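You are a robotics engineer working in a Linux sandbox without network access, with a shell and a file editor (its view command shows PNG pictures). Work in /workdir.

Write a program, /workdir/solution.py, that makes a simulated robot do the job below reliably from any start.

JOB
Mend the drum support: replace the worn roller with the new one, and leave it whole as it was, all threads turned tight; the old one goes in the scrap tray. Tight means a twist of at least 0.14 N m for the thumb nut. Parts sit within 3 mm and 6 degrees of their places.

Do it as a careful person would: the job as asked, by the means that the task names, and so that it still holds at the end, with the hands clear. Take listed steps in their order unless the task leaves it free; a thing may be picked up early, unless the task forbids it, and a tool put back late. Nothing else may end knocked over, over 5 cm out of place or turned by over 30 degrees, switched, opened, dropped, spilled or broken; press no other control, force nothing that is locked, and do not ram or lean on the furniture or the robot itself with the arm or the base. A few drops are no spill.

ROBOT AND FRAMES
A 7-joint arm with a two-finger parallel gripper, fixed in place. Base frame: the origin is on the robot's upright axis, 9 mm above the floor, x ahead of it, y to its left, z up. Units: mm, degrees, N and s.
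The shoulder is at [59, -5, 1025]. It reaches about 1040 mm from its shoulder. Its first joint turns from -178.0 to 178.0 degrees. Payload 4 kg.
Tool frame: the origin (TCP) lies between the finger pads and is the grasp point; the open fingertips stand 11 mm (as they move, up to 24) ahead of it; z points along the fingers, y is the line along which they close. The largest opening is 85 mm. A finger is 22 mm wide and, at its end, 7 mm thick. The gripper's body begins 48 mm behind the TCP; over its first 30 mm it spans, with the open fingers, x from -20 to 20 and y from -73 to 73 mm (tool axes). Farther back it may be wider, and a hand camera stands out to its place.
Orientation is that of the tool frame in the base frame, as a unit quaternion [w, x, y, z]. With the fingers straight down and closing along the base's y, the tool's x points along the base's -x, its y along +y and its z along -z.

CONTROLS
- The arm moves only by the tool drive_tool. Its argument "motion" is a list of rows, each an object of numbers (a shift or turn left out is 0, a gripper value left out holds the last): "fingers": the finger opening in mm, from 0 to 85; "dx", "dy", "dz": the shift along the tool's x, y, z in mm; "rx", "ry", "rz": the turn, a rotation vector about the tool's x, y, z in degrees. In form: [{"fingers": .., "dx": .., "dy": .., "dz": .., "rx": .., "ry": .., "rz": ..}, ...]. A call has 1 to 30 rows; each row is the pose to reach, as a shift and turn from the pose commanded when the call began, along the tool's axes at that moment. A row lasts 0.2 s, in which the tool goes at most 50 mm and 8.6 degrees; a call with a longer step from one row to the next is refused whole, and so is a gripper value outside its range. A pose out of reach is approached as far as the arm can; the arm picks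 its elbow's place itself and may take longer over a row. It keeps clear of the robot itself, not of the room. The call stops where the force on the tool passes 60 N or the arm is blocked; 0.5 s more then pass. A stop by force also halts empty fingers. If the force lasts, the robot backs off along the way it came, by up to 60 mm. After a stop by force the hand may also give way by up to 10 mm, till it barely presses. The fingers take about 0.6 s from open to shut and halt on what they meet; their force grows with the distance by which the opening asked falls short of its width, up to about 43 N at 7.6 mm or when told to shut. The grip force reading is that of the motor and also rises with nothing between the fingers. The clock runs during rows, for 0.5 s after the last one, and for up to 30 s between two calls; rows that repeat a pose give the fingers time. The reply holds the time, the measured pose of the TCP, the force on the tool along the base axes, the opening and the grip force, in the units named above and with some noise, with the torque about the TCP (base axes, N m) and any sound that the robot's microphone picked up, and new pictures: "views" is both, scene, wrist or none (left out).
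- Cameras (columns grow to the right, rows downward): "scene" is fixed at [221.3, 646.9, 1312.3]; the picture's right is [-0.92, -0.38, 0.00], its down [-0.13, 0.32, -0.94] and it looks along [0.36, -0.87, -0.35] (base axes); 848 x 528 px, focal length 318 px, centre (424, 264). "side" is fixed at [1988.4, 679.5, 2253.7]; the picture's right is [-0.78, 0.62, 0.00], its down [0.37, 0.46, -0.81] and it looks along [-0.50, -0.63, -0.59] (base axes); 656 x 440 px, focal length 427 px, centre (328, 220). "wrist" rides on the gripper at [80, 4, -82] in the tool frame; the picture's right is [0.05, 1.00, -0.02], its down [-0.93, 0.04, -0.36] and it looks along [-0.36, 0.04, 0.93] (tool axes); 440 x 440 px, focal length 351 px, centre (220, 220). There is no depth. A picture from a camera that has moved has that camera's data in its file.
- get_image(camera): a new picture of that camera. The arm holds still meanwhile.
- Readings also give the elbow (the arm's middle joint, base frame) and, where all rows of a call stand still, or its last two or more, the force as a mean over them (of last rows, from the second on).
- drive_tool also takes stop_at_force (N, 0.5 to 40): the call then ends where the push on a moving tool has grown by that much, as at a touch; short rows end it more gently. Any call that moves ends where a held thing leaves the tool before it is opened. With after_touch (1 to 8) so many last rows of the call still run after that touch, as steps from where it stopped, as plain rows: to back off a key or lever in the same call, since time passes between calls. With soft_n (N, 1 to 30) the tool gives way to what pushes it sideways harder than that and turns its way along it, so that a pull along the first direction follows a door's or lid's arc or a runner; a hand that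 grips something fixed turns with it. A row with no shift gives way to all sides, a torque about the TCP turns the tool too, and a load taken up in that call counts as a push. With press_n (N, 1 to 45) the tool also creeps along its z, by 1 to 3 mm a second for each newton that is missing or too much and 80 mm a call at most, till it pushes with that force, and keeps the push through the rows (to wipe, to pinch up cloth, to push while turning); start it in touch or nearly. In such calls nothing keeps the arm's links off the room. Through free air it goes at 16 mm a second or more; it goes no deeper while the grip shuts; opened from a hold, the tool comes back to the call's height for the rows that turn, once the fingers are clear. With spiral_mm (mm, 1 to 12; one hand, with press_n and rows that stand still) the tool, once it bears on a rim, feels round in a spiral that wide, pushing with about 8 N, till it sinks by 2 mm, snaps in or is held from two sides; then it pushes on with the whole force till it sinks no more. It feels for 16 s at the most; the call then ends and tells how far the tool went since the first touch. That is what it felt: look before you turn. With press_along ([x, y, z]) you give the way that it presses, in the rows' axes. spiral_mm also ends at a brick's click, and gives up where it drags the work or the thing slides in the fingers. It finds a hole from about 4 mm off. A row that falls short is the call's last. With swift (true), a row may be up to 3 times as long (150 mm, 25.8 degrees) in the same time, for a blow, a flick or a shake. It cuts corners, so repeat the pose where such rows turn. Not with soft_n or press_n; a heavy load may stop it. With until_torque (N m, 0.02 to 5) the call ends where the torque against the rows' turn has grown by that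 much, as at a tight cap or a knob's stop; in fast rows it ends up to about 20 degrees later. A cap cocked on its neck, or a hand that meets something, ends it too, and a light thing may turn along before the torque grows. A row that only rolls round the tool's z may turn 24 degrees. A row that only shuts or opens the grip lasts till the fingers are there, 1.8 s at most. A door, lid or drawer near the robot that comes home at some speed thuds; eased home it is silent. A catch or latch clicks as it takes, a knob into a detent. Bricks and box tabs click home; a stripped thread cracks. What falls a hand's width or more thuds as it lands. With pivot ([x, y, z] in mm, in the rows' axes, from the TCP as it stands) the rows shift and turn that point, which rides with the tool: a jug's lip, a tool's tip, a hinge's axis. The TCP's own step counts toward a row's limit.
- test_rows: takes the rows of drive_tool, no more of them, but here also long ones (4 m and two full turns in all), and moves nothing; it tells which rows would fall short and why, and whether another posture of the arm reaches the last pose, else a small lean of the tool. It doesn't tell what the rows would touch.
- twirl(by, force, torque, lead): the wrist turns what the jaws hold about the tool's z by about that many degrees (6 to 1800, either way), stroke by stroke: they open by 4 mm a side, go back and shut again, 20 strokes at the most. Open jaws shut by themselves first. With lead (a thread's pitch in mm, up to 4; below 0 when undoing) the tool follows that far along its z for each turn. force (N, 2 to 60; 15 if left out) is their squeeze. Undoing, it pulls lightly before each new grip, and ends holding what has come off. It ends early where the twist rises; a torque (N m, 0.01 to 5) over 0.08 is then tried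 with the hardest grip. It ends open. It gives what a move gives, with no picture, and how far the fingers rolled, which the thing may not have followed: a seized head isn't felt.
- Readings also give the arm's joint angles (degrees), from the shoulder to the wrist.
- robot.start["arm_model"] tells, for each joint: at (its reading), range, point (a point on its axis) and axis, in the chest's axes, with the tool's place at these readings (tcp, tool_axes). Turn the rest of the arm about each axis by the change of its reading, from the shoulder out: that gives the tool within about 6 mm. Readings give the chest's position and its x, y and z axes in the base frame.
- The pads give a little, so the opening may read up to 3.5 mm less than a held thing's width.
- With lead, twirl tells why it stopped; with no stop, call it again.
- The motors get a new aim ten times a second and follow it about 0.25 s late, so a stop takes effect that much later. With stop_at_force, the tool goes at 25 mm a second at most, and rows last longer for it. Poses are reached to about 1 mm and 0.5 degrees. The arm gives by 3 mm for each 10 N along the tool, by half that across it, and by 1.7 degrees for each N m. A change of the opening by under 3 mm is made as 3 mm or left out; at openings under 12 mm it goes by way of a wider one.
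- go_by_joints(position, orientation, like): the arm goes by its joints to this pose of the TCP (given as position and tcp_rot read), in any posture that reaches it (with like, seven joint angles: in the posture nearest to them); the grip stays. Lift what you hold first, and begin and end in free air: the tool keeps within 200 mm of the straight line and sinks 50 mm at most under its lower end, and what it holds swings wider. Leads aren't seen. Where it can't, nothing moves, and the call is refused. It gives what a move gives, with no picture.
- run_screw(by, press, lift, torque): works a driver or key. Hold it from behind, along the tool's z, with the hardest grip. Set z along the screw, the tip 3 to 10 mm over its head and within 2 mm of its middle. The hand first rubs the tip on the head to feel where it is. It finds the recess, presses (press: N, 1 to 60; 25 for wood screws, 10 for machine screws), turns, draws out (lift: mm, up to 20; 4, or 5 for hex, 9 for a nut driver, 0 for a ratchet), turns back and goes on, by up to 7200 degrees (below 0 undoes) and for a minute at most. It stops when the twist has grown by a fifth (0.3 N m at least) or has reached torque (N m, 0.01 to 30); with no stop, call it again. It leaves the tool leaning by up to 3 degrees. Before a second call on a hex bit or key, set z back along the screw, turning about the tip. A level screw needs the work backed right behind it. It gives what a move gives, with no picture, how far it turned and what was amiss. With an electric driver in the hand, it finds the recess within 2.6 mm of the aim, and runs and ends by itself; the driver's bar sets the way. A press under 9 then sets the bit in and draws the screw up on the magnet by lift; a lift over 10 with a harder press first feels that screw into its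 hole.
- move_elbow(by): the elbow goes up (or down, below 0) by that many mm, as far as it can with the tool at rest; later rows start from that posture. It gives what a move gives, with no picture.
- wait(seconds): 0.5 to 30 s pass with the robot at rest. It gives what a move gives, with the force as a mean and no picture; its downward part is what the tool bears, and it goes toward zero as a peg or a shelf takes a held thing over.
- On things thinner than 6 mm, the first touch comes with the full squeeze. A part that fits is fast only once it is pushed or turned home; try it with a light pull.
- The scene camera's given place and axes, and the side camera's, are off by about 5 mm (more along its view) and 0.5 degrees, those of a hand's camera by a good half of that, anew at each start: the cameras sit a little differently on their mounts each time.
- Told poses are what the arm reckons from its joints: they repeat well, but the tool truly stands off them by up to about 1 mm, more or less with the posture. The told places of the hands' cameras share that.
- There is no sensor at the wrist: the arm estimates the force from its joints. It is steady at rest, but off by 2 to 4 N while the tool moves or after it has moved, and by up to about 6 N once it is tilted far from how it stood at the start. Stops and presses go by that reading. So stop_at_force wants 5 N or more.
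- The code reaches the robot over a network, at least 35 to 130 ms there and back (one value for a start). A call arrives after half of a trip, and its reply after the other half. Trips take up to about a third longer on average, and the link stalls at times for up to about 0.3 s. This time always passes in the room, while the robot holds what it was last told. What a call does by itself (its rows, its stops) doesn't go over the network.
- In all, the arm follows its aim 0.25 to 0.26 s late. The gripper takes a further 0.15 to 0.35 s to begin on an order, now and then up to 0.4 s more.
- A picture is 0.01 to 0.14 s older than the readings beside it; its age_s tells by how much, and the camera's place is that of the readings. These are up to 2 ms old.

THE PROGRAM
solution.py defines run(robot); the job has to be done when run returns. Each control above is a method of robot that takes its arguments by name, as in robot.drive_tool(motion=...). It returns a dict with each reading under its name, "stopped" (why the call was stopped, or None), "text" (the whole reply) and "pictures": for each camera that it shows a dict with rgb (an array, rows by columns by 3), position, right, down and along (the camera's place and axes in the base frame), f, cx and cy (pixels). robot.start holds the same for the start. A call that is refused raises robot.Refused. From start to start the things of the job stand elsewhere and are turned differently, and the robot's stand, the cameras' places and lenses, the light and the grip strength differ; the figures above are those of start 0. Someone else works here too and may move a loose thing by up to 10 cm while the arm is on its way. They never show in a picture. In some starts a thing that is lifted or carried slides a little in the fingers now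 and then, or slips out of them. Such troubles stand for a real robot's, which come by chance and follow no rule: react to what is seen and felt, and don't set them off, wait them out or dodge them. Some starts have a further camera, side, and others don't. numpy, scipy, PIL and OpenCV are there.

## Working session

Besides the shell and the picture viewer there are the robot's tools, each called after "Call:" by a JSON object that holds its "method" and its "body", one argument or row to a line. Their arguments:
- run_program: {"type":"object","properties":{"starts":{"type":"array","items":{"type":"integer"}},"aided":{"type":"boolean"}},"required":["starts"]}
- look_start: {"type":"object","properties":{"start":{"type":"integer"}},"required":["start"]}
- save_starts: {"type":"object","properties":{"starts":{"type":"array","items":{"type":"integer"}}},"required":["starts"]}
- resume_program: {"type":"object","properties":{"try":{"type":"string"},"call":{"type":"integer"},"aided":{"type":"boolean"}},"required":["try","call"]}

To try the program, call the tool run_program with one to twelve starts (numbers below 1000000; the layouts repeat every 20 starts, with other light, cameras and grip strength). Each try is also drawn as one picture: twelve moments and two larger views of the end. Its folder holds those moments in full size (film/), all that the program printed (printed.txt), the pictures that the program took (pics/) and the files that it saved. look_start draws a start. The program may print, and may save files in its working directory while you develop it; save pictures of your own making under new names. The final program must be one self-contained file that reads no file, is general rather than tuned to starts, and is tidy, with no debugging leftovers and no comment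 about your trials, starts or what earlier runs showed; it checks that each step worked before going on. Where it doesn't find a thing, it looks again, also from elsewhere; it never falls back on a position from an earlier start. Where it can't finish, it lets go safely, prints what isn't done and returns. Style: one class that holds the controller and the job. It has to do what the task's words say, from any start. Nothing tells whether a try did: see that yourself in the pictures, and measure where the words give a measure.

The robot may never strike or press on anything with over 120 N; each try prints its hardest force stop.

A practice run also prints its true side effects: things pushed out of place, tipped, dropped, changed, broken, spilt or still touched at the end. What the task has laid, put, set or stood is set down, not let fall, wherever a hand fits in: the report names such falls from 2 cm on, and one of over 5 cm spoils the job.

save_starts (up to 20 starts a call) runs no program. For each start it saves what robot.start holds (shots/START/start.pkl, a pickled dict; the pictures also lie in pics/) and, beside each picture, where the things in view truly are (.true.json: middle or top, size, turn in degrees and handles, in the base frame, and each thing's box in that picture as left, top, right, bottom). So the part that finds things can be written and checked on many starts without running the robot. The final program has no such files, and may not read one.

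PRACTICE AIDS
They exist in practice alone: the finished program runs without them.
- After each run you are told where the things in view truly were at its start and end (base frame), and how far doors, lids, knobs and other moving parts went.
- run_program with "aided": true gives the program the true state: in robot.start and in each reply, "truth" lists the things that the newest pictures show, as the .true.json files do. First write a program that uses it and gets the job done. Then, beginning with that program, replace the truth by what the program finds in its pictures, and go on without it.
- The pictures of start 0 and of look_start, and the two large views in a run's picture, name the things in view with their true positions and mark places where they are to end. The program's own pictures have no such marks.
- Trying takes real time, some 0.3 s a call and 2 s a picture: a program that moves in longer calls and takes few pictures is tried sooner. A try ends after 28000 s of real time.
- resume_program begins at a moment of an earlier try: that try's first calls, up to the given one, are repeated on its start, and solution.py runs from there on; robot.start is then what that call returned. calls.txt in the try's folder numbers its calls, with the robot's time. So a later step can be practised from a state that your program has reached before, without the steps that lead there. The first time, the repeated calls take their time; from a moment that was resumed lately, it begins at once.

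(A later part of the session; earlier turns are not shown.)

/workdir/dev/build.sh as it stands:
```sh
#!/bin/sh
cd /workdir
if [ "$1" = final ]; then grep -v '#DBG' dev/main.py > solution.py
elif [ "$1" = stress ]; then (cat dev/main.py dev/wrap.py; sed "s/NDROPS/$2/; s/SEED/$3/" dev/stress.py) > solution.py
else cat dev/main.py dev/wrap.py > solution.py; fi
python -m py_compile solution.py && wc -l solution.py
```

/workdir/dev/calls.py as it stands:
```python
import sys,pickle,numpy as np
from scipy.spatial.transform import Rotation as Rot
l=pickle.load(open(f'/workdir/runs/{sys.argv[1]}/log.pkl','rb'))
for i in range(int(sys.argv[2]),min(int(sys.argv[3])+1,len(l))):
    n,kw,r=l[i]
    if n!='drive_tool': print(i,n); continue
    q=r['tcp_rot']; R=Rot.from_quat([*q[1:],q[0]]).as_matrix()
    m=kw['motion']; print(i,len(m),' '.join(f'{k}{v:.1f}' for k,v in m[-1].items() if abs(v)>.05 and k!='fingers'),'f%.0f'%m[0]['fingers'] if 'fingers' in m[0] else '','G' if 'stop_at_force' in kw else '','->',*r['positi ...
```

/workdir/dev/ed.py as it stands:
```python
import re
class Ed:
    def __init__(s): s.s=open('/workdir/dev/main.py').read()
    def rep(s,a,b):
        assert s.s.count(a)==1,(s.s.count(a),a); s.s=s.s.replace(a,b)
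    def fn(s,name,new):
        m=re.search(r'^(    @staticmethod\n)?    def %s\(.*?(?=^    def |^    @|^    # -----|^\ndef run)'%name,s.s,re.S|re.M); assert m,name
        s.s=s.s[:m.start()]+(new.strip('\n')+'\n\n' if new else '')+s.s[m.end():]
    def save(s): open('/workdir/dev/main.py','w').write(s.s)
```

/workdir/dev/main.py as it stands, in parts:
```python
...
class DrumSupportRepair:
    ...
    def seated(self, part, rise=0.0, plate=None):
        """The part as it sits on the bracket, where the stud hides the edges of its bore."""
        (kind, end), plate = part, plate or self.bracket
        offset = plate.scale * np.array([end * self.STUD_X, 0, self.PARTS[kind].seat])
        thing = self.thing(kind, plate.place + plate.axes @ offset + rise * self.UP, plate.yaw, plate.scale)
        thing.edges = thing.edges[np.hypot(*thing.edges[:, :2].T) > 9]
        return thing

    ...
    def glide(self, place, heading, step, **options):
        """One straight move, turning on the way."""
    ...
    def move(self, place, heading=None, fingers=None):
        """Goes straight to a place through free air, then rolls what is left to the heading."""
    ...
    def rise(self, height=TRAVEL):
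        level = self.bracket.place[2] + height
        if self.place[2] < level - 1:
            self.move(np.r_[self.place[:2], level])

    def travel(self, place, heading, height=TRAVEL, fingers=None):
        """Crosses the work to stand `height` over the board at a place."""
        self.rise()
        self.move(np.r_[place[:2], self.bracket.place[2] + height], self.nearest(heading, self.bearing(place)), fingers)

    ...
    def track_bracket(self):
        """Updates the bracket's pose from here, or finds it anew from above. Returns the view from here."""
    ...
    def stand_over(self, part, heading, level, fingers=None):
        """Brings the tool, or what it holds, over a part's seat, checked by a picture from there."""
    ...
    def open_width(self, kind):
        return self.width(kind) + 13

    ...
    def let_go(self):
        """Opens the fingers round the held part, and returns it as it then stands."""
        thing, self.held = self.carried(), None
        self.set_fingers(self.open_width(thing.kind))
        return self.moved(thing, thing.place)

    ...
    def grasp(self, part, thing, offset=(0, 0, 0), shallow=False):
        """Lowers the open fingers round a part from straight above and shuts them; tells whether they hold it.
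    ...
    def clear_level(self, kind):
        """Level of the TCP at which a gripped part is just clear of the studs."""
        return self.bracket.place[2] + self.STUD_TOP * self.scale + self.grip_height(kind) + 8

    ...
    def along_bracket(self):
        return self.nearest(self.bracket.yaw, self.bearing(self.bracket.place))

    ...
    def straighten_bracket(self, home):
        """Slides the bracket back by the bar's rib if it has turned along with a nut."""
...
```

View /tmp/ends.png

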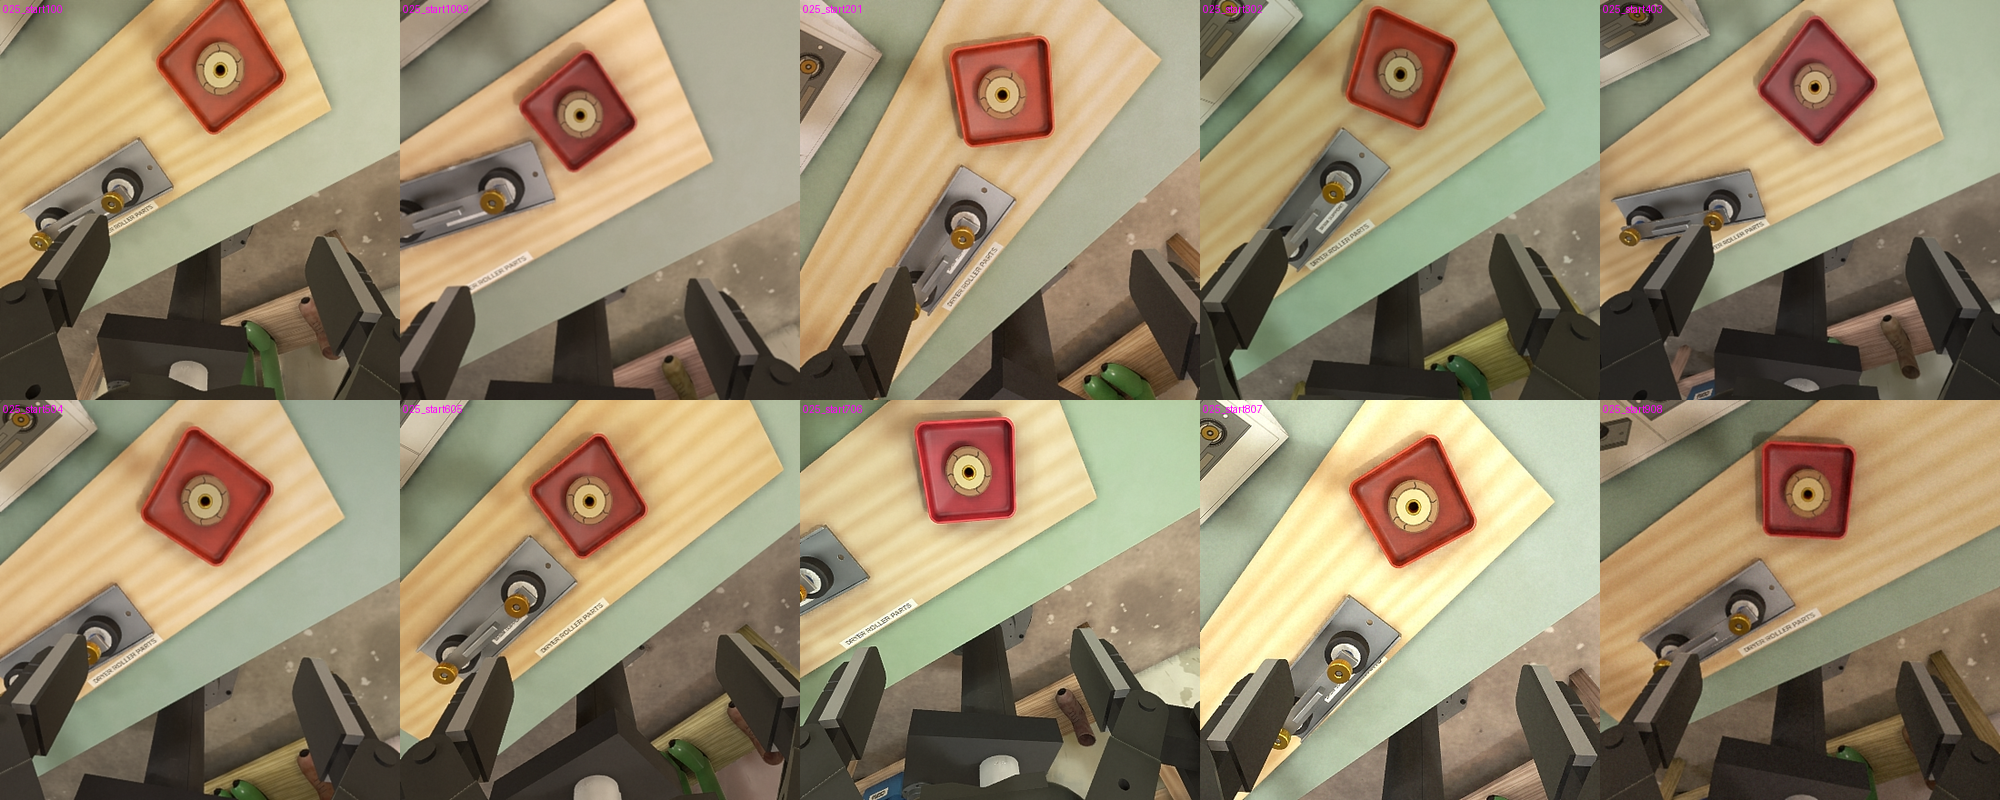

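Call:
{"method": "run_program", "body": {
  "starts": [1110,1211,1312,1413,1514,1615,1716,1817,1918,2019]
}}

```text
start 1110: the program ran to its end; ended at 856 s after 520 calls; force stops 0; side effects: none; picture: runs/026_start1110/film.png
truly, at the start (base frame, mm): roller bracket middle [243.0, 513.0, 772.0], turned 6.0 degrees; new roller middle [37.0, 586.0, 746.0], turned -7.0 degrees; new roller middle [310.0, 520.0, 764.0], turned 6.0 degrees; keeper bar middle [243.0, 513.0, 798.0], turned 6.0 degrees; thumb nut middle [177.0, 505.0, 804.0], turned 83.0 degrees; thumb nut middle [310.0, 520.0, 804.0], turned 44.0 degrees; worn roller middle [177.0, 505.0, 764.0], turned 6.0 degrees; scrap top [469.0, 528.0, 740.0], turned 153.0 degrees; dryer roller parts board middle [219.0, 501.0, 731.0], turned 1.0 degrees; drum support leaflet middle [166.0, 764.0, 860.0], turned -5.0 degrees; scrap tray middle [469.0, 528.0, 750.0], turned 153.0 degrees
truly, at the end (base frame, mm): roller bracket middle [244.0, 514.0, 772.0], turned 6.0 degrees; new roller middle [177.0, 506.0, 764.0], turned -121.0 degrees; new roller middle [311.0, 521.0, 764.0], turned 6.0 degrees; keeper bar middle [245.0, 514.0, 798.0], turned 6.0 degrees; thumb nut middle [177.0, 506.0, 803.0], turned 53.0 degrees; thumb nut middle [311.0, 521.0, 803.0], turned 25.0 degrees; worn roller middle [469.0, 525.0, 750.0], turned -27.0 degrees; scrap top [468.0, 527.0, 740.0], turned 153.0 degrees; scrap tray middle [468.0, 527.0, 750.0], turned 153.0 degrees; dryer roller parts board middle [219.0, 501.0, 731.0], turned 1.0 degrees; drum support leaflet middle [166.0, 764.0, 860.0], turned -5.0 degrees
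The roller is replaced, both nuts are tight and the worn roller is in the tray.

start 1211: the program ran to its end; ended at 789 s after 487 calls; force stops 0; side effects: none; picture: runs/026_start1211/film.png
truly, at the start (base frame, mm): roller bracket middle [487.0, 302.0, 771.0], turned -58.0 degrees; new roller middle [367.0, 459.0, 745.0], turned -4.0 degrees; spacer middle [451.0, 360.0, 781.0], turned -58.0 degrees; new roller middle [524.0, 245.0, 762.0], turned -58.0 degrees; spacer middle [524.0, 245.0, 781.0], turned -58.0 degrees; keeper bar middle [487.0, 302.0, 797.0], turned -58.0 degrees; thumb nut middle [451.0, 360.0, 801.0], turned -58.0 degrees; thumb nut middle [524.0, 245.0, 803.0], turned 37.0 degrees; worn roller middle [451.0, 360.0, 762.0], turned -58.0 degrees; scrap top [656.0, 75.0, 738.0], turned 124.0 degrees; scrap tray middle [656.0, 75.0, 747.0], turned 124.0 degrees; dryer roller parts board middle [485.0, 262.0, 730.0], turned -47.0 degrees
truly, at the end (base frame, mm): roller bracket middle [485.0, 303.0, 771.0], turned -58.0 degrees; new roller middle [449.0, 361.0, 762.0], turned 14.0 degrees; spacer middle [449.0, 361.0, 781.0], turned -40.0 degrees; new roller middle [521.0, 246.0, 762.0], turned -58.0 degrees; spacer middle [521.0, 246.0, 781.0], turned -58.0 degrees; keeper bar middle [485.0, 303.0, 797.0], turned -58.0 degrees; thumb nut middle [448.0, 361.0, 801.0], turned -2.0 degrees; thumb nut middle [521.0, 246.0, 801.0], turned 150.0 degrees; worn roller middle [657.0, 77.0, 748.0], turned -146.0 degrees; scrap top [656.0, 76.0, 738.0], turned 124.0 degrees; scrap tray middle [656.0, 76.0, 747.0], turned 124.0 degrees; dryer roller parts board middle [485.0, 262.0, 730.0], turned -47.0 degrees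; drum support leaflet middle [683.0, 462.0, 858.0], turned -49.0 degrees
The roller is replaced, both nuts are tight and the worn roller is in the tray.

start 1312: the program ran to its end; ended at 903 s after 566 calls; force stops 0; side effects: none; picture: runs/026_start1312/film.png
truly, at the start (base frame, mm): roller bracket middle [584.0, 338.0, 787.0], turned -35.0 degrees; new roller middle [375.0, 367.0, 760.0], turned -139.0 degrees; spacer middle [527.0, 377.0, 797.0], turned -35.0 degrees; new roller middle [640.0, 298.0, 778.0], turned -35.0 degrees; spacer middle [640.0, 298.0, 797.0], turned -35.0 degrees; keeper bar middle [584.0, 338.0, 814.0], turned -35.0 degrees; thumb nut middle [527.0, 377.0, 818.0], turned 59.0 degrees; thumb nut middle [640.0, 298.0, 820.0], turned 93.0 degrees; worn roller middle [527.0, 377.0, 778.0], turned -35.0 degrees; scrap top [743.0, 179.0, 754.0], turned -30.0 degrees; dryer roller parts board middle [594.0, 254.0, 745.0], turned -43.0 degrees; scrap tray middle [743.0, 179.0, 764.0], turned -30.0 degrees
truly, at the end (base frame, mm): roller bracket middle [584.0, 338.0, 787.0], turned -35.0 degrees; new roller middle [528.0, 378.0, 778.0], turned -39.0 degrees; spacer middle [528.0, 378.0, 797.0], turned -54.0 degrees; new roller middle [641.0, 299.0, 778.0], turned -35.0 degrees; spacer middle [641.0, 299.0, 797.0], turned -35.0 degrees; keeper bar middle [585.0, 339.0, 814.0], turned -35.0 degrees; thumb nut middle [528.0, 378.0, 818.0], turned 28.0 degrees; thumb nut middle [641.0, 299.0, 818.0], turned 112.0 degrees; worn roller middle [742.0, 180.0, 765.0], turned -30.0 degrees; scrap top [743.0, 179.0, 754.0], turned -30.0 degrees; scrap tray middle [743.0, 179.0, 764.0], turned -30.0 degrees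; dryer roller parts board middle [595.0, 254.0, 745.0], turned -43.0 degrees; drum support leaflet middle [780.0, 485.0, 874.0], turned -33.0 degrees
The bar has shifted in the fingers or would not go on; it is gripped anew.
The nut has shifted in the fingers or would not go on; it is gripped anew.
The roller is replaced, both nuts are tight and the worn roller is in the tray.

start 1413: the program ran to its end; ended at 862 s after 541 calls; force stops 0; side effects: none; picture: runs/026_start1413/film.png
truly, at the start (base frame, mm): roller bracket middle [568.0, 170.0, 782.0], turned -46.0 degrees; new roller middle [451.0, 378.0, 756.0], turned -1.0 degrees; spacer middle [522.0, 218.0, 791.0], turned -46.0 degrees; new roller middle [614.0, 123.0, 773.0], turned -46.0 degrees; spacer middle [614.0, 123.0, 791.0], turned -46.0 degrees; keeper bar middle [568.0, 170.0, 807.0], turned -46.0 degrees; thumb nut middle [522.0, 218.0, 812.0], turned -136.0 degrees; thumb nut middle [614.0, 123.0, 811.0], turned -46.0 degrees; worn roller middle [522.0, 218.0, 773.0], turned -46.0 degrees; scrap top [719.0, 4.0, 750.0], turned 87.0 degrees; small orange t-shirt middle [298.0, 717.0, 768.0], its own corners (two of the hem, then the upper outer ends) [[282.0, 688.0, 746.0], [305.0, 700.0, 738.0], [399.0, 691.0, 738.0], [211.0, 774.0, 739.0]], the middle of its top edge [320.0, 759.0, 739.0], 21% lying open
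truly, at the end (base frame, mm): roller bracket middle [567.0, 171.0, 782.0], turned -45.0 degrees; new roller middle [520.0, 218.0, 773.0], turned 164.0 degrees; spacer middle [520.0, 218.0, 791.0], turned -56.0 degrees; new roller middle [613.0, 125.0, 773.0], turned -45.0 degrees; spacer middle [613.0, 125.0, 791.0], turned -45.0 degrees; keeper bar middle [566.0, 172.0, 807.0], turned -45.0 degrees; thumb nut middle [520.0, 218.0, 811.0], turned 137.0 degrees; thumb nut middle [613.0, 125.0, 811.0], turned 172.0 degrees; worn roller middle [721.0, 5.0, 760.0], turned -92.0 degrees; scrap top [719.0, 4.0, 750.0], turned 87.0 degrees; scrap tray middle [719.0, 4.0, 760.0], turned 87.0 degrees; dryer roller parts board middle [542.0, 194.0, 742.0], turned -46.0 degrees; drum support leaflet middle [724.0, 366.0, 870.0], turned -51.0 degrees
The roller is replaced, both nuts are tight and the worn roller is in the tray.

start 1514: the program ran to its end; ended at 881 s after 549 calls; force stops 0; side effects: none; picture: runs/026_start1514/film.png
truly, at the start (base frame, mm): roller bracket middle [434.0, 304.0, 782.0], turned -48.0 degrees; new roller middle [274.0, 453.0, 757.0], turned 107.0 degrees; spacer middle [390.0, 352.0, 791.0], turned -48.0 degrees; new roller middle [478.0, 256.0, 773.0], turned -48.0 degrees; spacer middle [478.0, 256.0, 791.0], turned -48.0 degrees; keeper bar middle [434.0, 304.0, 807.0], turned -48.0 degrees; thumb nut middle [390.0, 352.0, 811.0], turned -48.0 degrees; thumb nut middle [478.0, 256.0, 813.0], turned -38.0 degrees; worn roller middle [390.0, 352.0, 773.0], turned -48.0 degrees; scrap top [638.0, 181.0, 750.0], turned -143.0 degrees; dryer roller parts board middle [460.0, 340.0, 742.0], turned -43.0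 degrees
truly, at the end (base frame, mm): roller bracket middle [443.0, 298.0, 782.0], turned -47.0 degrees; new roller middle [398.0, 346.0, 773.0], turned -180.0 degrees; spacer middle [398.0, 345.0, 791.0], turned -48.0 degrees; new roller middle [487.0, 251.0, 773.0], turned -47.0 degrees; spacer middle [487.0, 251.0, 791.0], turned -47.0 degrees; keeper bar middle [443.0, 298.0, 807.0], turned -46.0 degrees; thumb nut middle [398.0, 345.0, 811.0], turned 160.0 degrees; thumb nut middle [487.0, 251.0, 811.0], turned -47.0 degrees; worn roller middle [639.0, 180.0, 760.0], turned -143.0 degrees; scrap top [638.0, 181.0, 750.0], turned -143.0 degrees; scrap tray middle [638.0, 181.0, 760.0], turned -143.0 degrees; dryer roller parts board middle [461.0, 340.0, 742.0], turned -43.0 degrees; drum support leaflet middle [650.0, 541.0, 870.0], turned -44.0 degrees
The roller is replaced, both nuts are tight and the worn roller is in the tray.

start 1615: the program ran to its end; ended at 913 s after 584 calls; force stops 0; side effects: none; picture: runs/026_start1615/film.png
truly, at the start (base frame, mm): roller bracket middle [505.0, 276.0, 788.0], turned -66.0 degrees; new roller middle [345.0, 458.0, 762.0], turned 160.0 degrees; spacer middle [478.0, 337.0, 797.0], turned -66.0 degrees; new roller middle [532.0, 216.0, 779.0], turned -66.0 degrees; spacer middle [532.0, 216.0, 797.0], turned -66.0 degrees; keeper bar middle [505.0, 276.0, 813.0], turned -66.0 degrees; thumb nut middle [478.0, 337.0, 819.0], turned -51.0 degrees; thumb nut middle [532.0, 216.0, 818.0], turned -66.0 degrees; worn roller middle [478.0, 337.0, 779.0], turned -66.0 degrees; scrap top [695.0, 116.0, 756.0], turned -170.0 degrees; dryer roller parts board middle [542.0, 291.0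, 747.0], turned -50.0 degrees; scrap tray middle [695.0, 116.0, 766.0], turned -170.0 degrees
truly, at the end (base frame, mm): roller bracket middle [513.0, 259.0, 788.0], turned -69.0 degrees; new roller middle [489.0, 321.0, 779.0], turned 110.0 degrees; spacer middle [489.0, 321.0, 797.0], turned -91.0 degrees; new roller middle [538.0, 198.0, 779.0], turned -69.0 degrees; spacer middle [538.0, 198.0, 797.0], turned -69.0 degrees; keeper bar middle [513.0, 259.0, 813.0], turned -69.0 degrees; thumb nut middle [489.0, 321.0, 818.0], turned 8.0 degrees; thumb nut middle [538.0, 197.0, 818.0], turned -120.0 degrees; worn roller middle [695.0, 116.0, 766.0], turned -80.0 degrees; scrap top [695.0, 116.0, 756.0], turned -170.0 degrees; scrap tray middle [695.0, 116.0, 766.0], turned -170.0 degrees; dryer roller parts board middle [542.0, 291.0, 747.0], turned -50.0 degrees; drum support leaflet middle [733.0, 447.0, 876.0], turned -50.0 degrees
The roller is replaced, both nuts are tight and the worn roller is in the tray.

start 1716: the program ran to its end; ended at 816 s after 523 calls; force stops 0; side effects: none; picture: runs/026_start1716/film.png
truly, at the start (base frame, mm): roller bracket middle [467.0, 229.0, 782.0], turned -49.0 degrees; new roller middle [242.0, 470.0, 756.0], turned 179.0 degrees; new roller middle [512.0, 178.0, 773.0], turned -49.0 degrees; spacer middle [512.0, 178.0, 792.0], turned -49.0 degrees; keeper bar middle [467.0, 229.0, 808.0], turned -49.0 degrees; thumb nut middle [423.0, 280.0, 814.0], turned -50.0 degrees; thumb nut middle [512.0, 178.0, 813.0], turned 107.0 degrees; worn roller middle [423.0, 280.0, 773.0], turned -49.0 degrees; scrap top [637.0, 120.0, 749.0], turned 161.0 degrees; scrap tray middle [637.0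, 120.0, 760.0], turned 161.0 degrees; dryer roller parts board middle [476.0, 276.0, 741.0], turned -47.0 degrees
truly, at the end (base frame, mm): roller bracket middle [466.0, 226.0, 782.0], turned -48.0 degrees; new roller middle [420.0, 277.0, 773.0], turned -110.0 degrees; new roller middle [511.0, 175.0, 773.0], turned -48.0 degrees; keeper bar middle [466.0, 225.0, 808.0], turned -48.0 degrees; thumb nut middle [421.0, 277.0, 813.0], turned 11.0 degrees; thumb nut middle [511.0, 175.0, 813.0], turned 59.0 degrees; worn roller middle [635.0, 119.0, 760.0], turned -109.0 degrees; scrap top [637.0, 120.0, 749.0], turned 161.0 degrees; scrap tray middle [637.0, 120.0, 760.0], turned 161.0 degrees; dryer roller parts board middle [476.0, 276.0, 741.0], turned -47.0 degrees; drum support leaflet middle [670.0, 466.0, 870.0], turned -43.0 degrees
The roller is replaced, both nuts are tight and the worn roller is in the tray.

start 1817: the program ran to its end; ended at 876 s after 565 calls; force stops 0; side effects: none; picture: runs/026_start1817/film.png
truly, at the start (base frame, mm): roller bracket middle [522.0, 249.0, 778.0], turned -61.0 degrees; new roller middle [339.0, 481.0, 752.0], turned -57.0 degrees; spacer middle [490.0, 308.0, 787.0], turned -61.0 degrees; new roller middle [555.0, 190.0, 769.0], turned -61.0 degrees; keeper bar middle [522.0, 249.0, 804.0], turned -61.0 degrees; thumb nut middle [490.0, 308.0, 808.0], turned -61.0 degrees; thumb nut middle [555.0, 190.0, 811.0], turned -73.0 degrees; worn roller middle [490.0, 308.0, 769.0], turned -61.0 degrees; scrap top [699.0, 80.0, 745.0], turned -69.0 degrees; dryer roller parts board middle [505.0, 249.0, 737.0], turned -42.0 degrees; small orange t-shirt middle [188.0, 747.0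, 763.0], its own corners (two of the hem, then the upper outer ends) [[175.0, 716.0, 741.0], [197.0, 731.0, 734.0], [291.0, 734.0, 733.0], [95.0, 794.0, 734.0]], the middle of its top edge [205.0, 791.0, 734.0], 21% lying open
truly, at the end (base frame, mm): roller bracket middle [522.0, 240.0, 778.0], turned -62.0 degrees; new roller middle [490.0, 300.0, 769.0], turned -60.0 degrees; new roller middle [554.0, 181.0, 769.0], turned -62.0 degrees; spacer middle [554.0, 181.0, 787.0], turned -62.0 degrees; keeper bar middle [522.0, 241.0, 804.0], turned -62.0 degrees; thumb nut middle [490.0, 300.0, 808.0], turned 129.0 degrees; thumb nut middle [554.0, 181.0, 808.0], turned -171.0 degrees; worn roller middle [698.0, 79.0, 756.0], turned -69.0 degrees; scrap top [699.0, 79.0, 745.0], turned -70.0 degrees; scrap tray middle [699.0, 79.0, 756.0], turned -70.0 degrees; dryer roller parts board middle [505.0, 249.0, 737.0], turned -42.0 degrees; drum support leaflet middle [661.0, 453.0, 865.0], turned -44.0 degrees
The roller is replaced, both nuts are tight and the worn roller is in the tray.

start 1918: the program ran to its end; ended at 766 s after 497 calls; force stops 0; side effects: none; picture: runs/026_start1918/film.png
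truly, at the start (base frame, mm): roller bracket middle [522.0, 223.0, 789.0], turned -58.0 degrees; new roller middle [346.0, 485.0, 763.0], turned -81.0 degrees; new roller middle [558.0, 166.0, 781.0], turned -58.0 degrees; keeper bar middle [522.0, 223.0, 815.0], turned -58.0 degrees; thumb nut middle [486.0, 279.0, 820.0], turned -40.0 degrees; thumb nut middle [558.0, 166.0, 819.0], turned -58.0 degrees; worn roller middle [486.0, 279.0, 781.0], turned -58.0 degrees; scrap top [715.0, 91.0, 757.0], turned 173.0 degrees; dryer roller parts board middle [539.0, 260.0, 749.0], turned -51.0 degrees
truly, at the end (base frame, mm): roller bracket middle [518.0, 227.0, 789.0], turned -58.0 degrees; new roller middle [482.0, 283.0, 781.0], turned -18.0 degrees; spacer middle [482.0, 283.0, 799.0], turned -71.0 degrees; new roller middle [553.0, 170.0, 781.0], turned -58.0 degrees; spacer middle [553.0, 170.0, 799.0], turned -58.0 degrees; keeper bar middle [518.0, 227.0, 815.0], turned -58.0 degrees; thumb nut middle [482.0, 283.0, 819.0], turned -58.0 degrees; thumb nut middle [553.0, 170.0, 819.0], turned 68.0 degrees; worn roller middle [715.0, 93.0, 767.0], turned -97.0 degrees; scrap top [715.0, 92.0, 757.0], turned 173.0 degrees; scrap tray middle [715.0, 92.0, 767.0], turned 173.0 degrees; dryer roller parts board middle [539.0, 260.0, 749.0], turned -51.0 degrees; drum support leaflet middle [732.0, 418.0, 877.0], turned -54.0 degrees
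The roller is replaced, both nuts are tight and the worn roller is in the tray.

start 2019: the program ran to its end; ended at 905 s after 533 calls; force stops 0; side effects: none; picture: runs/026_start2019/film.png
truly, at the start (base frame, mm): roller bracket middle [638.0, 96.0, 773.0], turned -42.0 degrees; new roller middle [423.0, 218.0, 747.0], turned -165.0 degrees; spacer middle [587.0, 143.0, 783.0], turned -42.0 degrees; new roller middle [689.0, 50.0, 764.0], turned -42.0 degrees; spacer middle [689.0, 50.0, 783.0], turned -42.0 degrees; keeper bar middle [638.0, 96.0, 800.0], turned -42.0 degrees; thumb nut middle [587.0, 143.0, 805.0], turned -42.0 degrees; thumb nut middle [689.0, 50.0, 806.0], turned 2.0 degrees; worn roller middle [587.0, 143.0, 764.0], turned -42.0 degrees; scrap top [789.0, -52.0, 740.0], turned -139.0 degrees; dryer roller parts board middle [604.0, 112.0, 732.0], turned -50.0 degrees; scrap tray middle [789.0, -52.0, 750.0], turned -139.0 degrees
truly, at the end (base frame, mm): roller bracket middle [640.0, 95.0, 773.0], turned -42.0 degrees; new roller middle [588.0, 140.0, 764.0], turned -57.0 degrees; spacer middle [588.0, 141.0, 783.0], turned -21.0 degrees; new roller middle [692.0, 49.0, 764.0], turned -42.0 degrees; spacer middle [692.0, 49.0, 783.0], turned -42.0 degrees; keeper bar middle [641.0, 94.0, 800.0], turned -42.0 degrees; thumb nut middle [588.0, 141.0, 805.0], turned -165.0 degrees; thumb nut middle [692.0, 49.0, 805.0], turned 51.0 degrees; worn roller middle [791.0, -51.0, 751.0], turned -49.0 degrees; scrap top [790.0, -52.0, 740.0], turned -139.0 degrees; scrap tray middle [790.0, -52.0, 750.0], turned -139.0 degrees; dryer roller parts board middle [604.0, 112.0, 732.0], turned -50.0 degrees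; drum support leaflet middle [798.0, 281.0, 860.0], turned -56.0 degrees
The roller is replaced, both nuts are tight and the worn roller is in the tray.
```

```bash
cd /workdir && cp dev/main.py dev/main_v18.py && cp solution.py dev/final_v18.py && cat > /tmp/e1.py <<'E'
import sys; sys.path.insert(0,'/workdir/dev')
from ed import Ed
e=Ed()
e.rep("""        self.bracket = None
""","""        self.bracket = None
        self.home = None            # the bracket as it would stand if the work did not shift it
""")
e.fn('straighten_bracket','''    def slide_back(self, tolerance):
        """Slides the bracket home by the bar's rib if turning the nuts has shifted its studs by over `tolerance`."""
        bar = ('bar', 0)
        for _ in range(3):
            self.track_bracket()
            shift, turn = self.home.place - self.bracket.place, self.home.yaw - self.bracket.yaw
            self.log(' off home', shift, turn)  #DBG
            if np.hypot(*shift[:2]) + self.STUD_X * abs(np.radians(turn)) < tolerance:
                return
            self.stand_over(bar, self.along_bracket(), self.clear_level('bar'), self.open_width('bar'))
            if self.grasp(bar, self.seated(bar)):
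                if self.glide(self.place + shift * [1, 1, 0], self.heading + turn, 2, stop_at_force=15):
                    self.bracket = self.home
                self.log(' slid', self.reply['wrist_force'], self.reply['stopped'])  #DBG
                self.let_go()
''')
e.rep("home, may_be_home = self.bracket, False","may_be_down = False")
e.rep("elif not may_be_home:\n                may_be_home =","elif not may_be_down:\n                may_be_down =")
e.rep("tight, may_be_home =","tight, may_be_down =")
e.rep("checks that it is both home and tight","checks that it is both seated and tight")
e.rep("self.straighten_bracket(home)","self.slide_back(tolerance=25)")
e.rep("""        self.bias[:3] += view.axes.T @ error
        self.rise()
""","""        self.bias[:3] += view.axes.T @ error
        self.home = self.bracket
        self.rise()
""")
e.rep("""            if np.linalg.norm((seat.place - self.place)[:2]) > 6:
                self.travel(seat.place, heading, fingers=fingers)
                heading = self.heading
            self.move(np.r_[self.place[:2], level], heading, fingers)
            view = self.track_bracket()
            if view and np.linalg.norm(self.seated(part).place - seat.place) < 4:
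                return view
""","""            was_away = np.linalg.norm((seat.place - self.place)[:2]) > 6
            if was_away:
                self.travel(seat.place, heading, fingers=fingers)
                heading = self.heading
            self.move(np.r_[self.place[:2], level], heading, fingers)
            view = self.track_bracket()
            jump = np.linalg.norm(self.seated(part).place - seat.place)
            if view and jump < 4:
                return view
            if was_away and jump > 8:   # someone else has moved it, and there it shall stay
                self.home = self.bracket
""")
e.rep("""            ('see that the worn roller is still""","""            ('put the support back where it stood', self.slide_back, 2),
            ('see that the worn roller is still""")
e.save()
E
python /tmp/e1.py; sh dev/build.sh; awk 'length>120 && !/#DBG/' dev/main.py; grep -n -A16 'def touch_bracket' dev/main.py
```

```text
1457 solution.py
660:    def touch_bracket(self):
661-        """Feels the top of the bar's rib, to tie the camera's heights to those of the fingertips."""
662-        bar = self.seated(('bar', 0))
663-        self.travel(bar.place, self.nearest(bar.yaw, self.heading, 180), fingers=0)
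664-        view = self.track_bracket()
665-        bar = self.seated(('bar', 0))
666-        expected = bar.place[2] + self.PARTS['bar'].height * self.scale + self.fingertips(0)
667-        self.move(np.r_[bar.place[:2], expected + 28])
668-        if not self.blocked_before(expected - 28, step=1):
669-            raise RuntimeError('the bar was not felt where it was seen')
670-        error = (self.place[2] - expected) * self.UP
671-        self.log(' touch error', error[2], self.reply['wrist_force'])  #DBG
672-        self.bracket.place += error
673-        self.bias[:3] += view.axes.T @ error
674-        self.home = self.bracket
675-        self.rise()
676-
```

```bash
cd /workdir && cat > /tmp/e1.py <<'E'
import sys; sys.path.insert(0,'/workdir/dev')
from ed import Ed
e=Ed()
e.fn('slide_back','''    def way_home(self):
        return (self.home.place - self.bracket.place) * [1, 1, 0], self.home.yaw - self.bracket.yaw

    def slide_back(self, tolerance):
        """Slides the bracket home by the bar's rib if turning the nuts has shifted its studs by over `tolerance`."""
        bar = ('bar', 0)
        for _ in range(3):
            self.track_bracket()
            shift, turn = self.way_home()
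            self.log(' off home', shift, turn)  #DBG
            if np.linalg.norm(shift) + self.STUD_X * abs(np.radians(turn)) < tolerance:
                return
            self.stand_over(bar, self.along_bracket(), self.clear_level('bar'), self.open_width('bar'))
            if self.grasp(bar, self.seated(bar)):
                shift, turn = self.way_home()
                if self.glide(self.place + shift, self.heading + turn, 2, stop_at_force=15):
                    self.bracket = self.home
                self.log(' slid', self.reply['wrist_force'], self.reply['stopped'])  #DBG
                self.let_go()
''')
e.save()
E
python /tmp/e1.py; sh dev/build.sh
```

```text
1461 solution.py
```

Call:
{"method": "run_program", "body": {
  "starts": [1615,1514,1817,908,201,64],
  "aided": true
}}

```text
start 1615: the program ran to its end; ended at 914 s after 582 calls; force stops 0; side effects: none; picture: runs/027_start1615/film.png
truly, at the start (base frame, mm): roller bracket middle [505.0, 276.0, 788.0], turned -66.0 degrees; new roller middle [345.0, 458.0, 762.0], turned 160.0 degrees; spacer middle [478.0, 337.0, 797.0], turned -66.0 degrees; new roller middle [532.0, 216.0, 779.0], turned -66.0 degrees; spacer middle [532.0, 216.0, 797.0], turned -66.0 degrees; keeper bar middle [505.0, 276.0, 813.0], turned -66.0 degrees; thumb nut middle [478.0, 337.0, 819.0], turned -51.0 degrees; thumb nut middle [532.0, 216.0, 818.0], turned -66.0 degrees; worn roller middle [478.0, 337.0, 779.0], turned -66.0 degrees; scrap top [695.0, 116.0, 756.0], turned -170.0 degrees; dryer roller parts board middle [542.0, 291.0, 747.0], turned -50.0 degrees; scrap tray middle [695.0, 116.0, 766.0], turned -170.0 degrees
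truly, at the end (base frame, mm): roller bracket middle [505.0, 274.0, 788.0], turned -66.0 degrees; new roller middle [478.0, 334.0, 779.0], turned -145.0 degrees; spacer middle [478.0, 334.0, 797.0], turned -58.0 degrees; new roller middle [533.0, 214.0, 779.0], turned -66.0 degrees; spacer middle [533.0, 214.0, 797.0], turned -66.0 degrees; keeper bar middle [504.0, 274.0, 813.0], turned -66.0 degrees; thumb nut middle [478.0, 334.0, 818.0], turned 9.0 degrees; thumb nut middle [532.0, 213.0, 818.0], turned -106.0 degrees; worn roller middle [694.0, 117.0, 766.0], turned -80.0 degrees; scrap top [695.0, 116.0, 756.0], turned -170.0 degrees; scrap tray middle [695.0, 116.0, 766.0], turned -170.0 degrees; dryer roller parts board middle [542.0, 291.0, 747.0], turned -50.0 degrees; drum support leaflet middle [733.0, 447.0, 876.0], turned -50.0 degrees
The roller is replaced, both nuts are tight and the worn roller is in the tray.

start 1514: the program ran to its end; ended at 929 s after 582 calls; force stops 0; side effects: none; picture: runs/027_start1514/film.png
truly, at the start (base frame, mm): roller bracket middle [434.0, 304.0, 782.0], turned -48.0 degrees; new roller middle [274.0, 453.0, 757.0], turned 107.0 degrees; spacer middle [390.0, 352.0, 791.0], turned -48.0 degrees; new roller middle [478.0, 256.0, 773.0], turned -48.0 degrees; spacer middle [478.0, 256.0, 791.0], turned -48.0 degrees; keeper bar middle [434.0, 304.0, 807.0], turned -48.0 degrees; thumb nut middle [390.0, 352.0, 811.0], turned -48.0 degrees; thumb nut middle [478.0, 256.0, 813.0], turned -38.0 degrees; worn roller middle [390.0, 352.0, 773.0], turned -48.0 degrees; scrap top [638.0, 181.0, 750.0], turned -143.0 degrees; dryer roller parts board middle [460.0, 340.0, 742.0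], turned -43.0 degrees
truly, at the end (base frame, mm): roller bracket middle [434.0, 303.0, 782.0], turned -47.0 degrees; new roller middle [389.0, 350.0, 773.0], turned -180.0 degrees; spacer middle [390.0, 350.0, 791.0], turned -33.0 degrees; new roller middle [478.0, 256.0, 773.0], turned -47.0 degrees; spacer middle [478.0, 256.0, 791.0], turned -47.0 degrees; keeper bar middle [433.0, 303.0, 807.0], turned -47.0 degrees; thumb nut middle [389.0, 350.0, 811.0], turned 164.0 degrees; thumb nut middle [478.0, 256.0, 811.0], turned -47.0 degrees; worn roller middle [638.0, 180.0, 760.0], turned -143.0 degrees; scrap top [639.0, 181.0, 750.0], turned -143.0 degrees; scrap tray middle [639.0, 181.0, 760.0], turned -143.0 degrees; dryer roller parts board middle [461.0, 340.0, 742.0], turned -43.0 degrees; drum support leaflet middle [650.0, 541.0, 870.0], turned -44.0 degrees
The roller is replaced, both nuts are tight and the worn roller is in the tray.

start 1817: the program ran to its end; ended at 904 s after 560 calls; force stops 0; side effects: none; picture: runs/027_start1817/film.png
truly, at the start (base frame, mm): roller bracket middle [522.0, 249.0, 778.0], turned -61.0 degrees; new roller middle [339.0, 481.0, 752.0], turned -57.0 degrees; spacer middle [490.0, 308.0, 787.0], turned -61.0 degrees; new roller middle [555.0, 190.0, 769.0], turned -61.0 degrees; keeper bar middle [522.0, 249.0, 804.0], turned -61.0 degrees; thumb nut middle [490.0, 308.0, 808.0], turned -61.0 degrees; thumb nut middle [555.0, 190.0, 811.0], turned -73.0 degrees; worn roller middle [490.0, 308.0, 769.0], turned -61.0 degrees; scrap top [699.0, 80.0, 745.0], turned -69.0 degrees; dryer roller parts board middle [505.0, 249.0, 737.0], turned -42.0 degrees; small orange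 t-shirt middle [188.0, 747.0, 763.0], its own corners (two of the hem, then the upper outer ends) [[175.0, 716.0, 741.0], [197.0, 731.0, 734.0], [291.0, 734.0, 733.0], [95.0, 794.0, 734.0]], the middle of its top edge [205.0, 791.0, 734.0], 21% lying open
truly, at the end (base frame, mm): roller bracket middle [518.0, 249.0, 778.0], turned -61.0 degrees; new roller middle [486.0, 308.0, 769.0], turned -59.0 degrees; new roller middle [551.0, 190.0, 769.0], turned -61.0 degrees; keeper bar middle [519.0, 249.0, 804.0], turned -61.0 degrees; thumb nut middle [486.0, 308.0, 808.0], turned 116.0 degrees; thumb nut middle [551.0, 190.0, 808.0], turned -168.0 degrees; worn roller middle [698.0, 79.0, 756.0], turned -69.0 degrees; scrap top [700.0, 80.0, 745.0], turned -70.0 degrees; scrap tray middle [700.0, 80.0, 756.0], turned -70.0 degrees; dryer roller parts board middle [505.0, 249.0, 737.0], turned -42.0 degrees; drum support leaflet middle [661.0, 453.0, 865.0], turned -44.0 degrees
The roller is replaced, both nuts are tight and the worn roller is in the tray.

start 908: the program ran to its end; ended at 840 s after 512 calls; force stops 0; side effects: none; picture: runs/027_start908/film.png
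truly, at the start (base frame, mm): roller bracket middle [516.0, 260.0, 789.0], turned -42.0 degrees; new roller middle [379.0, 473.0, 763.0], turned 18.0 degrees; spacer middle [466.0, 304.0, 798.0], turned -42.0 degrees; new roller middle [566.0, 215.0, 780.0], turned -42.0 degrees; keeper bar middle [516.0, 260.0, 814.0], turned -42.0 degrees; thumb nut middle [466.0, 304.0, 819.0], turned -42.0 degrees; thumb nut middle [566.0, 215.0, 819.0], turned -42.0 degrees; worn roller middle [466.0, 304.0, 780.0], turned -42.0 degrees; scrap top [729.0, 165.0, 756.0], turned 102.0 degrees
truly, at the end (base frame, mm): roller bracket middle [514.0, 260.0, 789.0], turned -42.0 degrees; new roller middle [464.0, 304.0, 780.0], turned 81.0 degrees; spacer middle [464.0, 304.0, 798.0], turned -51.0 degrees; new roller middle [564.0, 216.0, 780.0], turned -42.0 degrees; keeper bar middle [515.0, 260.0, 814.0], turned -42.0 degrees; thumb nut middle [464.0, 304.0, 819.0], turned -19.0 degrees; thumb nut middle [564.0, 216.0, 819.0], turned -47.0 degrees; worn roller middle [728.0, 165.0, 767.0], turned -78.0 degrees; scrap top [729.0, 166.0, 756.0], turned 102.0 degrees; scrap tray middle [729.0, 166.0, 766.0], turned 102.0 degrees; dryer roller parts board middle [591.0, 233.0, 748.0], turned -44.0 degrees; drum support leaflet middle [782.0, 431.0, 877.0], turned -52.0 degrees
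The roller is replaced, both nuts are tight and the worn roller is in the tray.

start 201: the program ran to its end; ended at 962 s after 579 calls; force stops 0; side effects: none; picture: runs/027_start201/film.png
truly, at the start (base frame, mm): roller bracket middle [404.0, -317.0, 771.0], turned -88.0 degrees; new roller middle [450.0, -24.0, 745.0], turned -166.0 degrees; spacer middle [401.0, -249.0, 781.0], turned -88.0 degrees; new roller middle [407.0, -384.0, 762.0], turned -88.0 degrees; spacer middle [407.0, -384.0, 781.0], turned -88.0 degrees; keeper bar middle [404.0, -317.0, 797.0], turned -88.0 degrees; thumb nut middle [401.0, -249.0, 804.0], turned 24.0 degrees; thumb nut middle [407.0, -384.0, 801.0], turned -88.0 degrees; worn roller middle [401.0, -249.0, 762.0], turned -88.0 degrees; scrap top [460.0, -540.0, 738.0], turned -47.0 degrees; dryer roller parts board middle [447.0, -294.0, 730.0], turned -89.0 degrees; scrap tray middle [460.0, -540.0, 748.0], turned -47.0 degrees
truly, at the end (base frame, mm): roller bracket middle [407.0, -316.0, 771.0], turned -88.0 degrees; new roller middle [405.0, -249.0, 762.0], turned -74.0 degrees; new roller middle [409.0, -383.0, 762.0], turned -88.0 degrees; keeper bar middle [406.0, -316.0, 797.0], turned -88.0 degrees; thumb nut middle [405.0, -249.0, 801.0], turned -81.0 degrees; thumb nut middle [409.0, -383.0, 801.0], turned 0.0 degrees; worn roller middle [461.0, -540.0, 749.0], turned -135.0 degrees; scrap top [461.0, -541.0, 738.0], turned -47.0 degrees; scrap tray middle [461.0, -541.0, 748.0], turned -47.0 degrees; dryer roller parts board middle [448.0, -295.0, 730.0], turned -89.0 degrees; drum support leaflet middle [716.0, -296.0, 859.0], turned -97.0 degrees
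The roller is replaced, both nuts are tight and the worn roller is in the tray.

start 64: the program ran to its end; ended at 968 s after 605 calls; force stops 0; side effects: none; picture: runs/027_start64/film.png
truly, at the start (base frame, mm): roller bracket middle [527.0, 234.0, 785.0], turned -46.0 degrees; new roller middle [356.0, 345.0, 758.0], turned -96.0 degrees; spacer middle [478.0, 284.0, 795.0], turned -46.0 degrees; new roller middle [575.0, 184.0, 776.0], turned -46.0 degrees; spacer middle [575.0, 184.0, 795.0], turned -46.0 degrees; keeper bar middle [527.0, 234.0, 812.0], turned -46.0 degrees; thumb nut middle [478.0, 284.0, 817.0], turned 61.0 degrees; thumb nut middle [575.0, 184.0, 817.0], turned -46.0 degrees; worn roller middle [478.0, 284.0, 776.0], turned -46.0 degrees; scrap top [774.0, 85.0, 751.0], turned 159.0 degrees
truly, at the end (base frame, mm): roller bracket middle [526.0, 230.0, 785.0], turned -46.0 degrees; new roller middle [478.0, 279.0, 776.0], turned -6.0 degrees; spacer middle [478.0, 279.0, 795.0], turned -31.0 degrees; new roller middle [575.0, 181.0, 776.0], turned -46.0 degrees; spacer middle [575.0, 180.0, 795.0], turned -46.0 degrees; keeper bar middle [526.0, 231.0, 812.0], turned -46.0 degrees; thumb nut middle [477.0, 280.0, 817.0], turned -135.0 degrees; thumb nut middle [575.0, 180.0, 817.0], turned 110.0 degrees; worn roller middle [774.0, 85.0, 762.0], turned -111.0 degrees; scrap top [774.0, 85.0, 751.0], turned 159.0 degrees; scrap tray middle [774.0, 85.0, 761.0], turned 159.0 degrees; dryer roller parts board middle [585.0, 231.0, 743.0], turned -40.0 degrees; drum support leaflet middle [736.0, 437.0, 872.0], turned -44.0 degrees
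The new roller has shifted in the fingers or would not go on; it is gripped anew.
The roller is replaced, both nuts are tight and the worn roller is in the tray.
```

```bash
cd /workdir && for r in runs/027_*; do echo == $r; awk '/STEP put the/{f=1} f' $r/log.txt | grep -E 'off home|slid|grasp|blocked' | cut -c1-150; done; i=$(grep 'STEP put the' runs/027_start1817/log.txt | cut -d' ' -f1); python dev/calls.py 027_start1817 $i $((i+28)) | cut -c1-120
```

```text
== runs/027_start1514
551 t895  off home [-0.11  0.88  0.  ] -1.01
558 t902  grasp ('bar', 0) 0.20 (0, 0, 0)
559 t903  slid [-2.3, -0.9, 2.2] None
561 t905  off home [0.43 1.01 0.  ] -0.98
567 t911  grasp ('bar', 0) 0.20 (0, 0, 0)
568 t912  slid [-2.0, -1.6, 2.2] None
570 t914  off home [0.55 0.7  0.  ] -0.94
576 t920  grasp ('bar', 0) 0.20 (0, 0, 0)
577 t921  slid [1.1, -0.9, 2.7] None
== runs/027_start1615
553 t882  off home [-14.74   2.24  -0.  ] -2.61
560 t889  grasp ('bar', 0) -0.19 (0, 0, 0)
561 t891  slid [3.7, -0.9, 0.4] None
563 t893  off home [-1.94 -0.35 -0.  ] -0.53
568 t898  grasp ('bar', 0) -0.19 (0, 0, 0)
569 t899  slid [2.4, -1.0, 0.8] None
571 t901  off home [-2.43  1.16 -0.  ] -0.20
576 t907  grasp ('bar', 0) -0.19 (0, 0, 0)
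577 t908  slid [1.6, -1.7, -0.3] None
== runs/027_start1817
511 t838  off home [ 3.74 -0.3  -0.  ] -0.11
520 t847  grasp ('bar', 0) -0.12 (0, 0, 0)
521 t848  slid [-5.6, -1.9, 0.9] None
527 t858  off home [ 4.38 -0.36  0.  ] -0.13
537 t872  grasp ('bar', 0) -0.12 (0, 0, 0)
538 t873  slid [-5.3, -0.5, 0.5] None
544 t883  off home [ 4.27 -0.3   0.  ] -0.15
554 t897  grasp ('bar', 0) -0.12 (0, 0, 0)
555 t898  slid [-5.3, -1.4, 0.8] None
== runs/027_start201
531 t885  off home [-3.37 -0.34  0.  ] 0.56
539 t894  grasp ('bar', 0) -0.08 (0, 0, 0)
540 t895  slid [2.1, 1.1, -0.7] None
546 t907  off home [-3.45 -0.16  0.  ] 0.49
556 t924  grasp ('bar', 0) -0.08 (0, 0, 0)
557 t925  slid [2.6, 0.4, -0.4] None
563 t936  off home [-3.17  0.15  0.  ] 0.43
573 t953  grasp ('bar', 0) -0.08 (0, 0, 0)
574 t954  slid [2.6, 0.4, -0.7] None
== runs/027_start64
559 t899  off home [1.69 6.45 0.  ] -1.24
567 t908  grasp ('bar', 0) 0.18 (0, 0, 0)
568 t909  slid [-2.5, -4.2, 1.6] None
574 t919  off home [0.02 4.96 0.  ] -0.24
582 t933  grasp ('bar', 0) 0.18 (0, 0, 0)
583 t934  slid [-0.3, -4.9, -1.0] None
589 t944  off home [0.05 4.76 0.  ] -0.18
599 t960  grasp ('bar', 0) 0.18 (0, 0, 0)
600 t961  slid [-1.0, -3.3, 1.3] None
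== runs/027_start908
472 t786  off home [3.52 0.24 0.  ] -0.86
481 t796  grasp ('bar', 0) -0.14 (0, 0, 0)
482 t797  slid [-3.5, -1.0, 1.0] None
488 t807  off home [3.9  0.53 0.  ] -0.51
497 t821  grasp ('bar', 0) -0.14 (0, 0, 0)
498 t822  slid [-4.4, -0.1, 1.5] None
500 t825  off home [ 2.55 -0.28 -0.  ] -0.44
506 t832  grasp ('bar', 0) -0.14 (0, 0, 0)
507 t833  slid [-3.7, 0.0, 0.8] None
510 2 dz-46.6   -> 550.9 190.3 875.6 y136.6 ln 0.1 -0.0 F -0.1 -0.1 -1.5 T -0.02 w 39.6 
511 1    -> 550.9 190.5 875.2 y136.6 ln 0.1 -0.1 F -0.2 0.0 -1.3 T -0.02 w 39.6 
512 2 dx64.9 dy19.8 rz15.6 f21  -> 517.5 249.3 875.5 y121.1 ln -0.1 -0.2 F -0.4 -2.1 -0.9 T 0.04 w 20.9 
513 1 rz1.7   -> 517.6 249.0 875.1 y119.3 ln -0.2 -0.0 F -1.2 -1.0 -0.8 T -0.02 w 20.9 
514 1 dz21.2 f21  -> 517.8 249.3 854.2 y119.3 ln -0.2 -0.0 F -1.0 0.6 -1.1 T 0.03 w 20.9 
515 1    -> 517.7 249.2 854.7 y119.3 ln -0.2 -0.0 F -1.0 0.6 -1.2 T 0.03 w 20.9 
516 1 dx0.1 dy-0.2 rz-0.1   -> 517.7 249.2 854.6 y119.3 ln -0.2 -0.0 F -1.0 0.5 -1.2 T 0.03 w 20.9 
517 6 dz27.3  G -> 517.7 249.4 826.5 y119.3 ln -0.2 -0.0 F -2.1 -0.4 -0.4 T -0.01 w 20.9 
518 1 dx0.1 dy0.1 rz0.4   -> 517.8 249.4 827.0 y119.3 ln -0.2 -0.0 F -2.2 -0.4 -0.4 T 0.0 w 20.9 
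519 1 dx0.1 dy0.1 rz0.2   -> 517.8 249.4 827.0 y118.8 ln -0.2 -0.1 F -2.1 -0.2 0.3 T 0.02 w 20.9 
520 1  f0  -> 517.7 249.5 827.3 y118.8 ln -0.1 -0.2 F -2.0 -0.7 0.6 T 0.04 w 7.6 
521 2 dx-2.1 dy3.4 rz0.2  G -> 519.3 250.0 827.2 y118.9 ln -0.4 -0.3 F -5.6 -1.9 0.9 T 0.11 w 7.6 
522 1  f21  -> 519.4 249.9 827.2 y118.9 ln -0.4 -0.3 F -1.7 -0.4 -0.3 T 0.09 w 21.2 
523 1    -> 519.3 249.9 827.2 y118.9 ln -0.4 -0.3 F -1.7 -0.5 -0.3 T 0.09 w 21.2 
524 2 dz-48.5   -> 521.5 249.0 875.3 y118.9 ln 0.2 0.1 F -1.4 -0.8 -1.9 T -0.08 w 21.2 
525 5 dx-2.5 dy49.8 dz-155.0 rz34.6 f85  -> 565.9 271.9 1031.3 y84.0 ln -0.1 -0.1 F -2.6 0.9 -1.6 T -0.02 w 85.1 
526 10 rz238.0   -> 566.4 271.9 1030.4 y-153.9 ln 0.1 -0.1 F 0.2 -0.5 -1.5 T 0.0 w 85.1 
527 1    -> 566.7 271.5 1030.5 y-153.8 ln 0.1 -0.1 F 0.3 -0.5 -1.4 T -0.01 w 85.1 
528 5 dx53.8 dy2.2 dz155.0 rz-34.8 f21  -> 516.5 249.2 875.6 y-119.2 ln -0.2 0.1 F -0.6 0.6 -0.4 T 0.09 w 20.9 
529 10 rz-238.5   -> 516.8 249.7 875.4 y119.3 ln 0.3 -0.0 F -1.2 -0.2 -1.5 T -0.02 w 20.9 
530 1 dz21.2 f21  -> 516.6 250.0 853.8 y119.3 ln 0.1 -0.1 F 0.0 -0.8 -0.5 T -0.04 w 20.9 
531 1    -> 517.0 249.6 854.3 y119.3 ln 0.0 -0.2 F 0.5 -0.6 -1.8 T -0.05 w 20.9 
532 1 dx-0.2 dy0.4 rz-0.1   -> 517.0 249.6 854.4 y119.3 ln 0.0 -0.2 F 0.6 -0.6 -1.7 T -0.04 w 20.9 
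533 6 dz27.3  G -> 517.3 249.3 826.9 y119.3 ln 0.0 -0.2 F -1.3 0.0 -1.4 T 0.04 w 20.9 
534 1 dx0.1 dy0.3 rz0.4   -> 517.3 249.3 826.8 y119.3 ln 0.0 -0.2 F -1.3 -0.1 -1.4 T 0.03 w 20.9 
535 1 dx0.1 dy0.3 rz0.2   -> 517.6 250.3 826.9 y118.8 ln 0.1 -0.1 F -1.4 0.1 -1.4 T 0.09 w 20.9 
536 1 dx-0.2   -> 517.6 250.2 826.9 y118.8 ln 0.1 -0.1 F -1.5 0.1 -1.4 T 0.09 w 20.9 
537 1  f0  -> 518.7 249.8 826.9 y118.8 ln 0.1 -0.1 F -1.4 0.2 -0.3 T 0.07 w 7.6 
538 3 dx-2.2 dy3.3 rz0.2  G -> 519.4 249.2 827.0 y118.9 ln -0.3 -0.2 F -5.3 -0.5 0.5 T 0.05 w 7.6 
```

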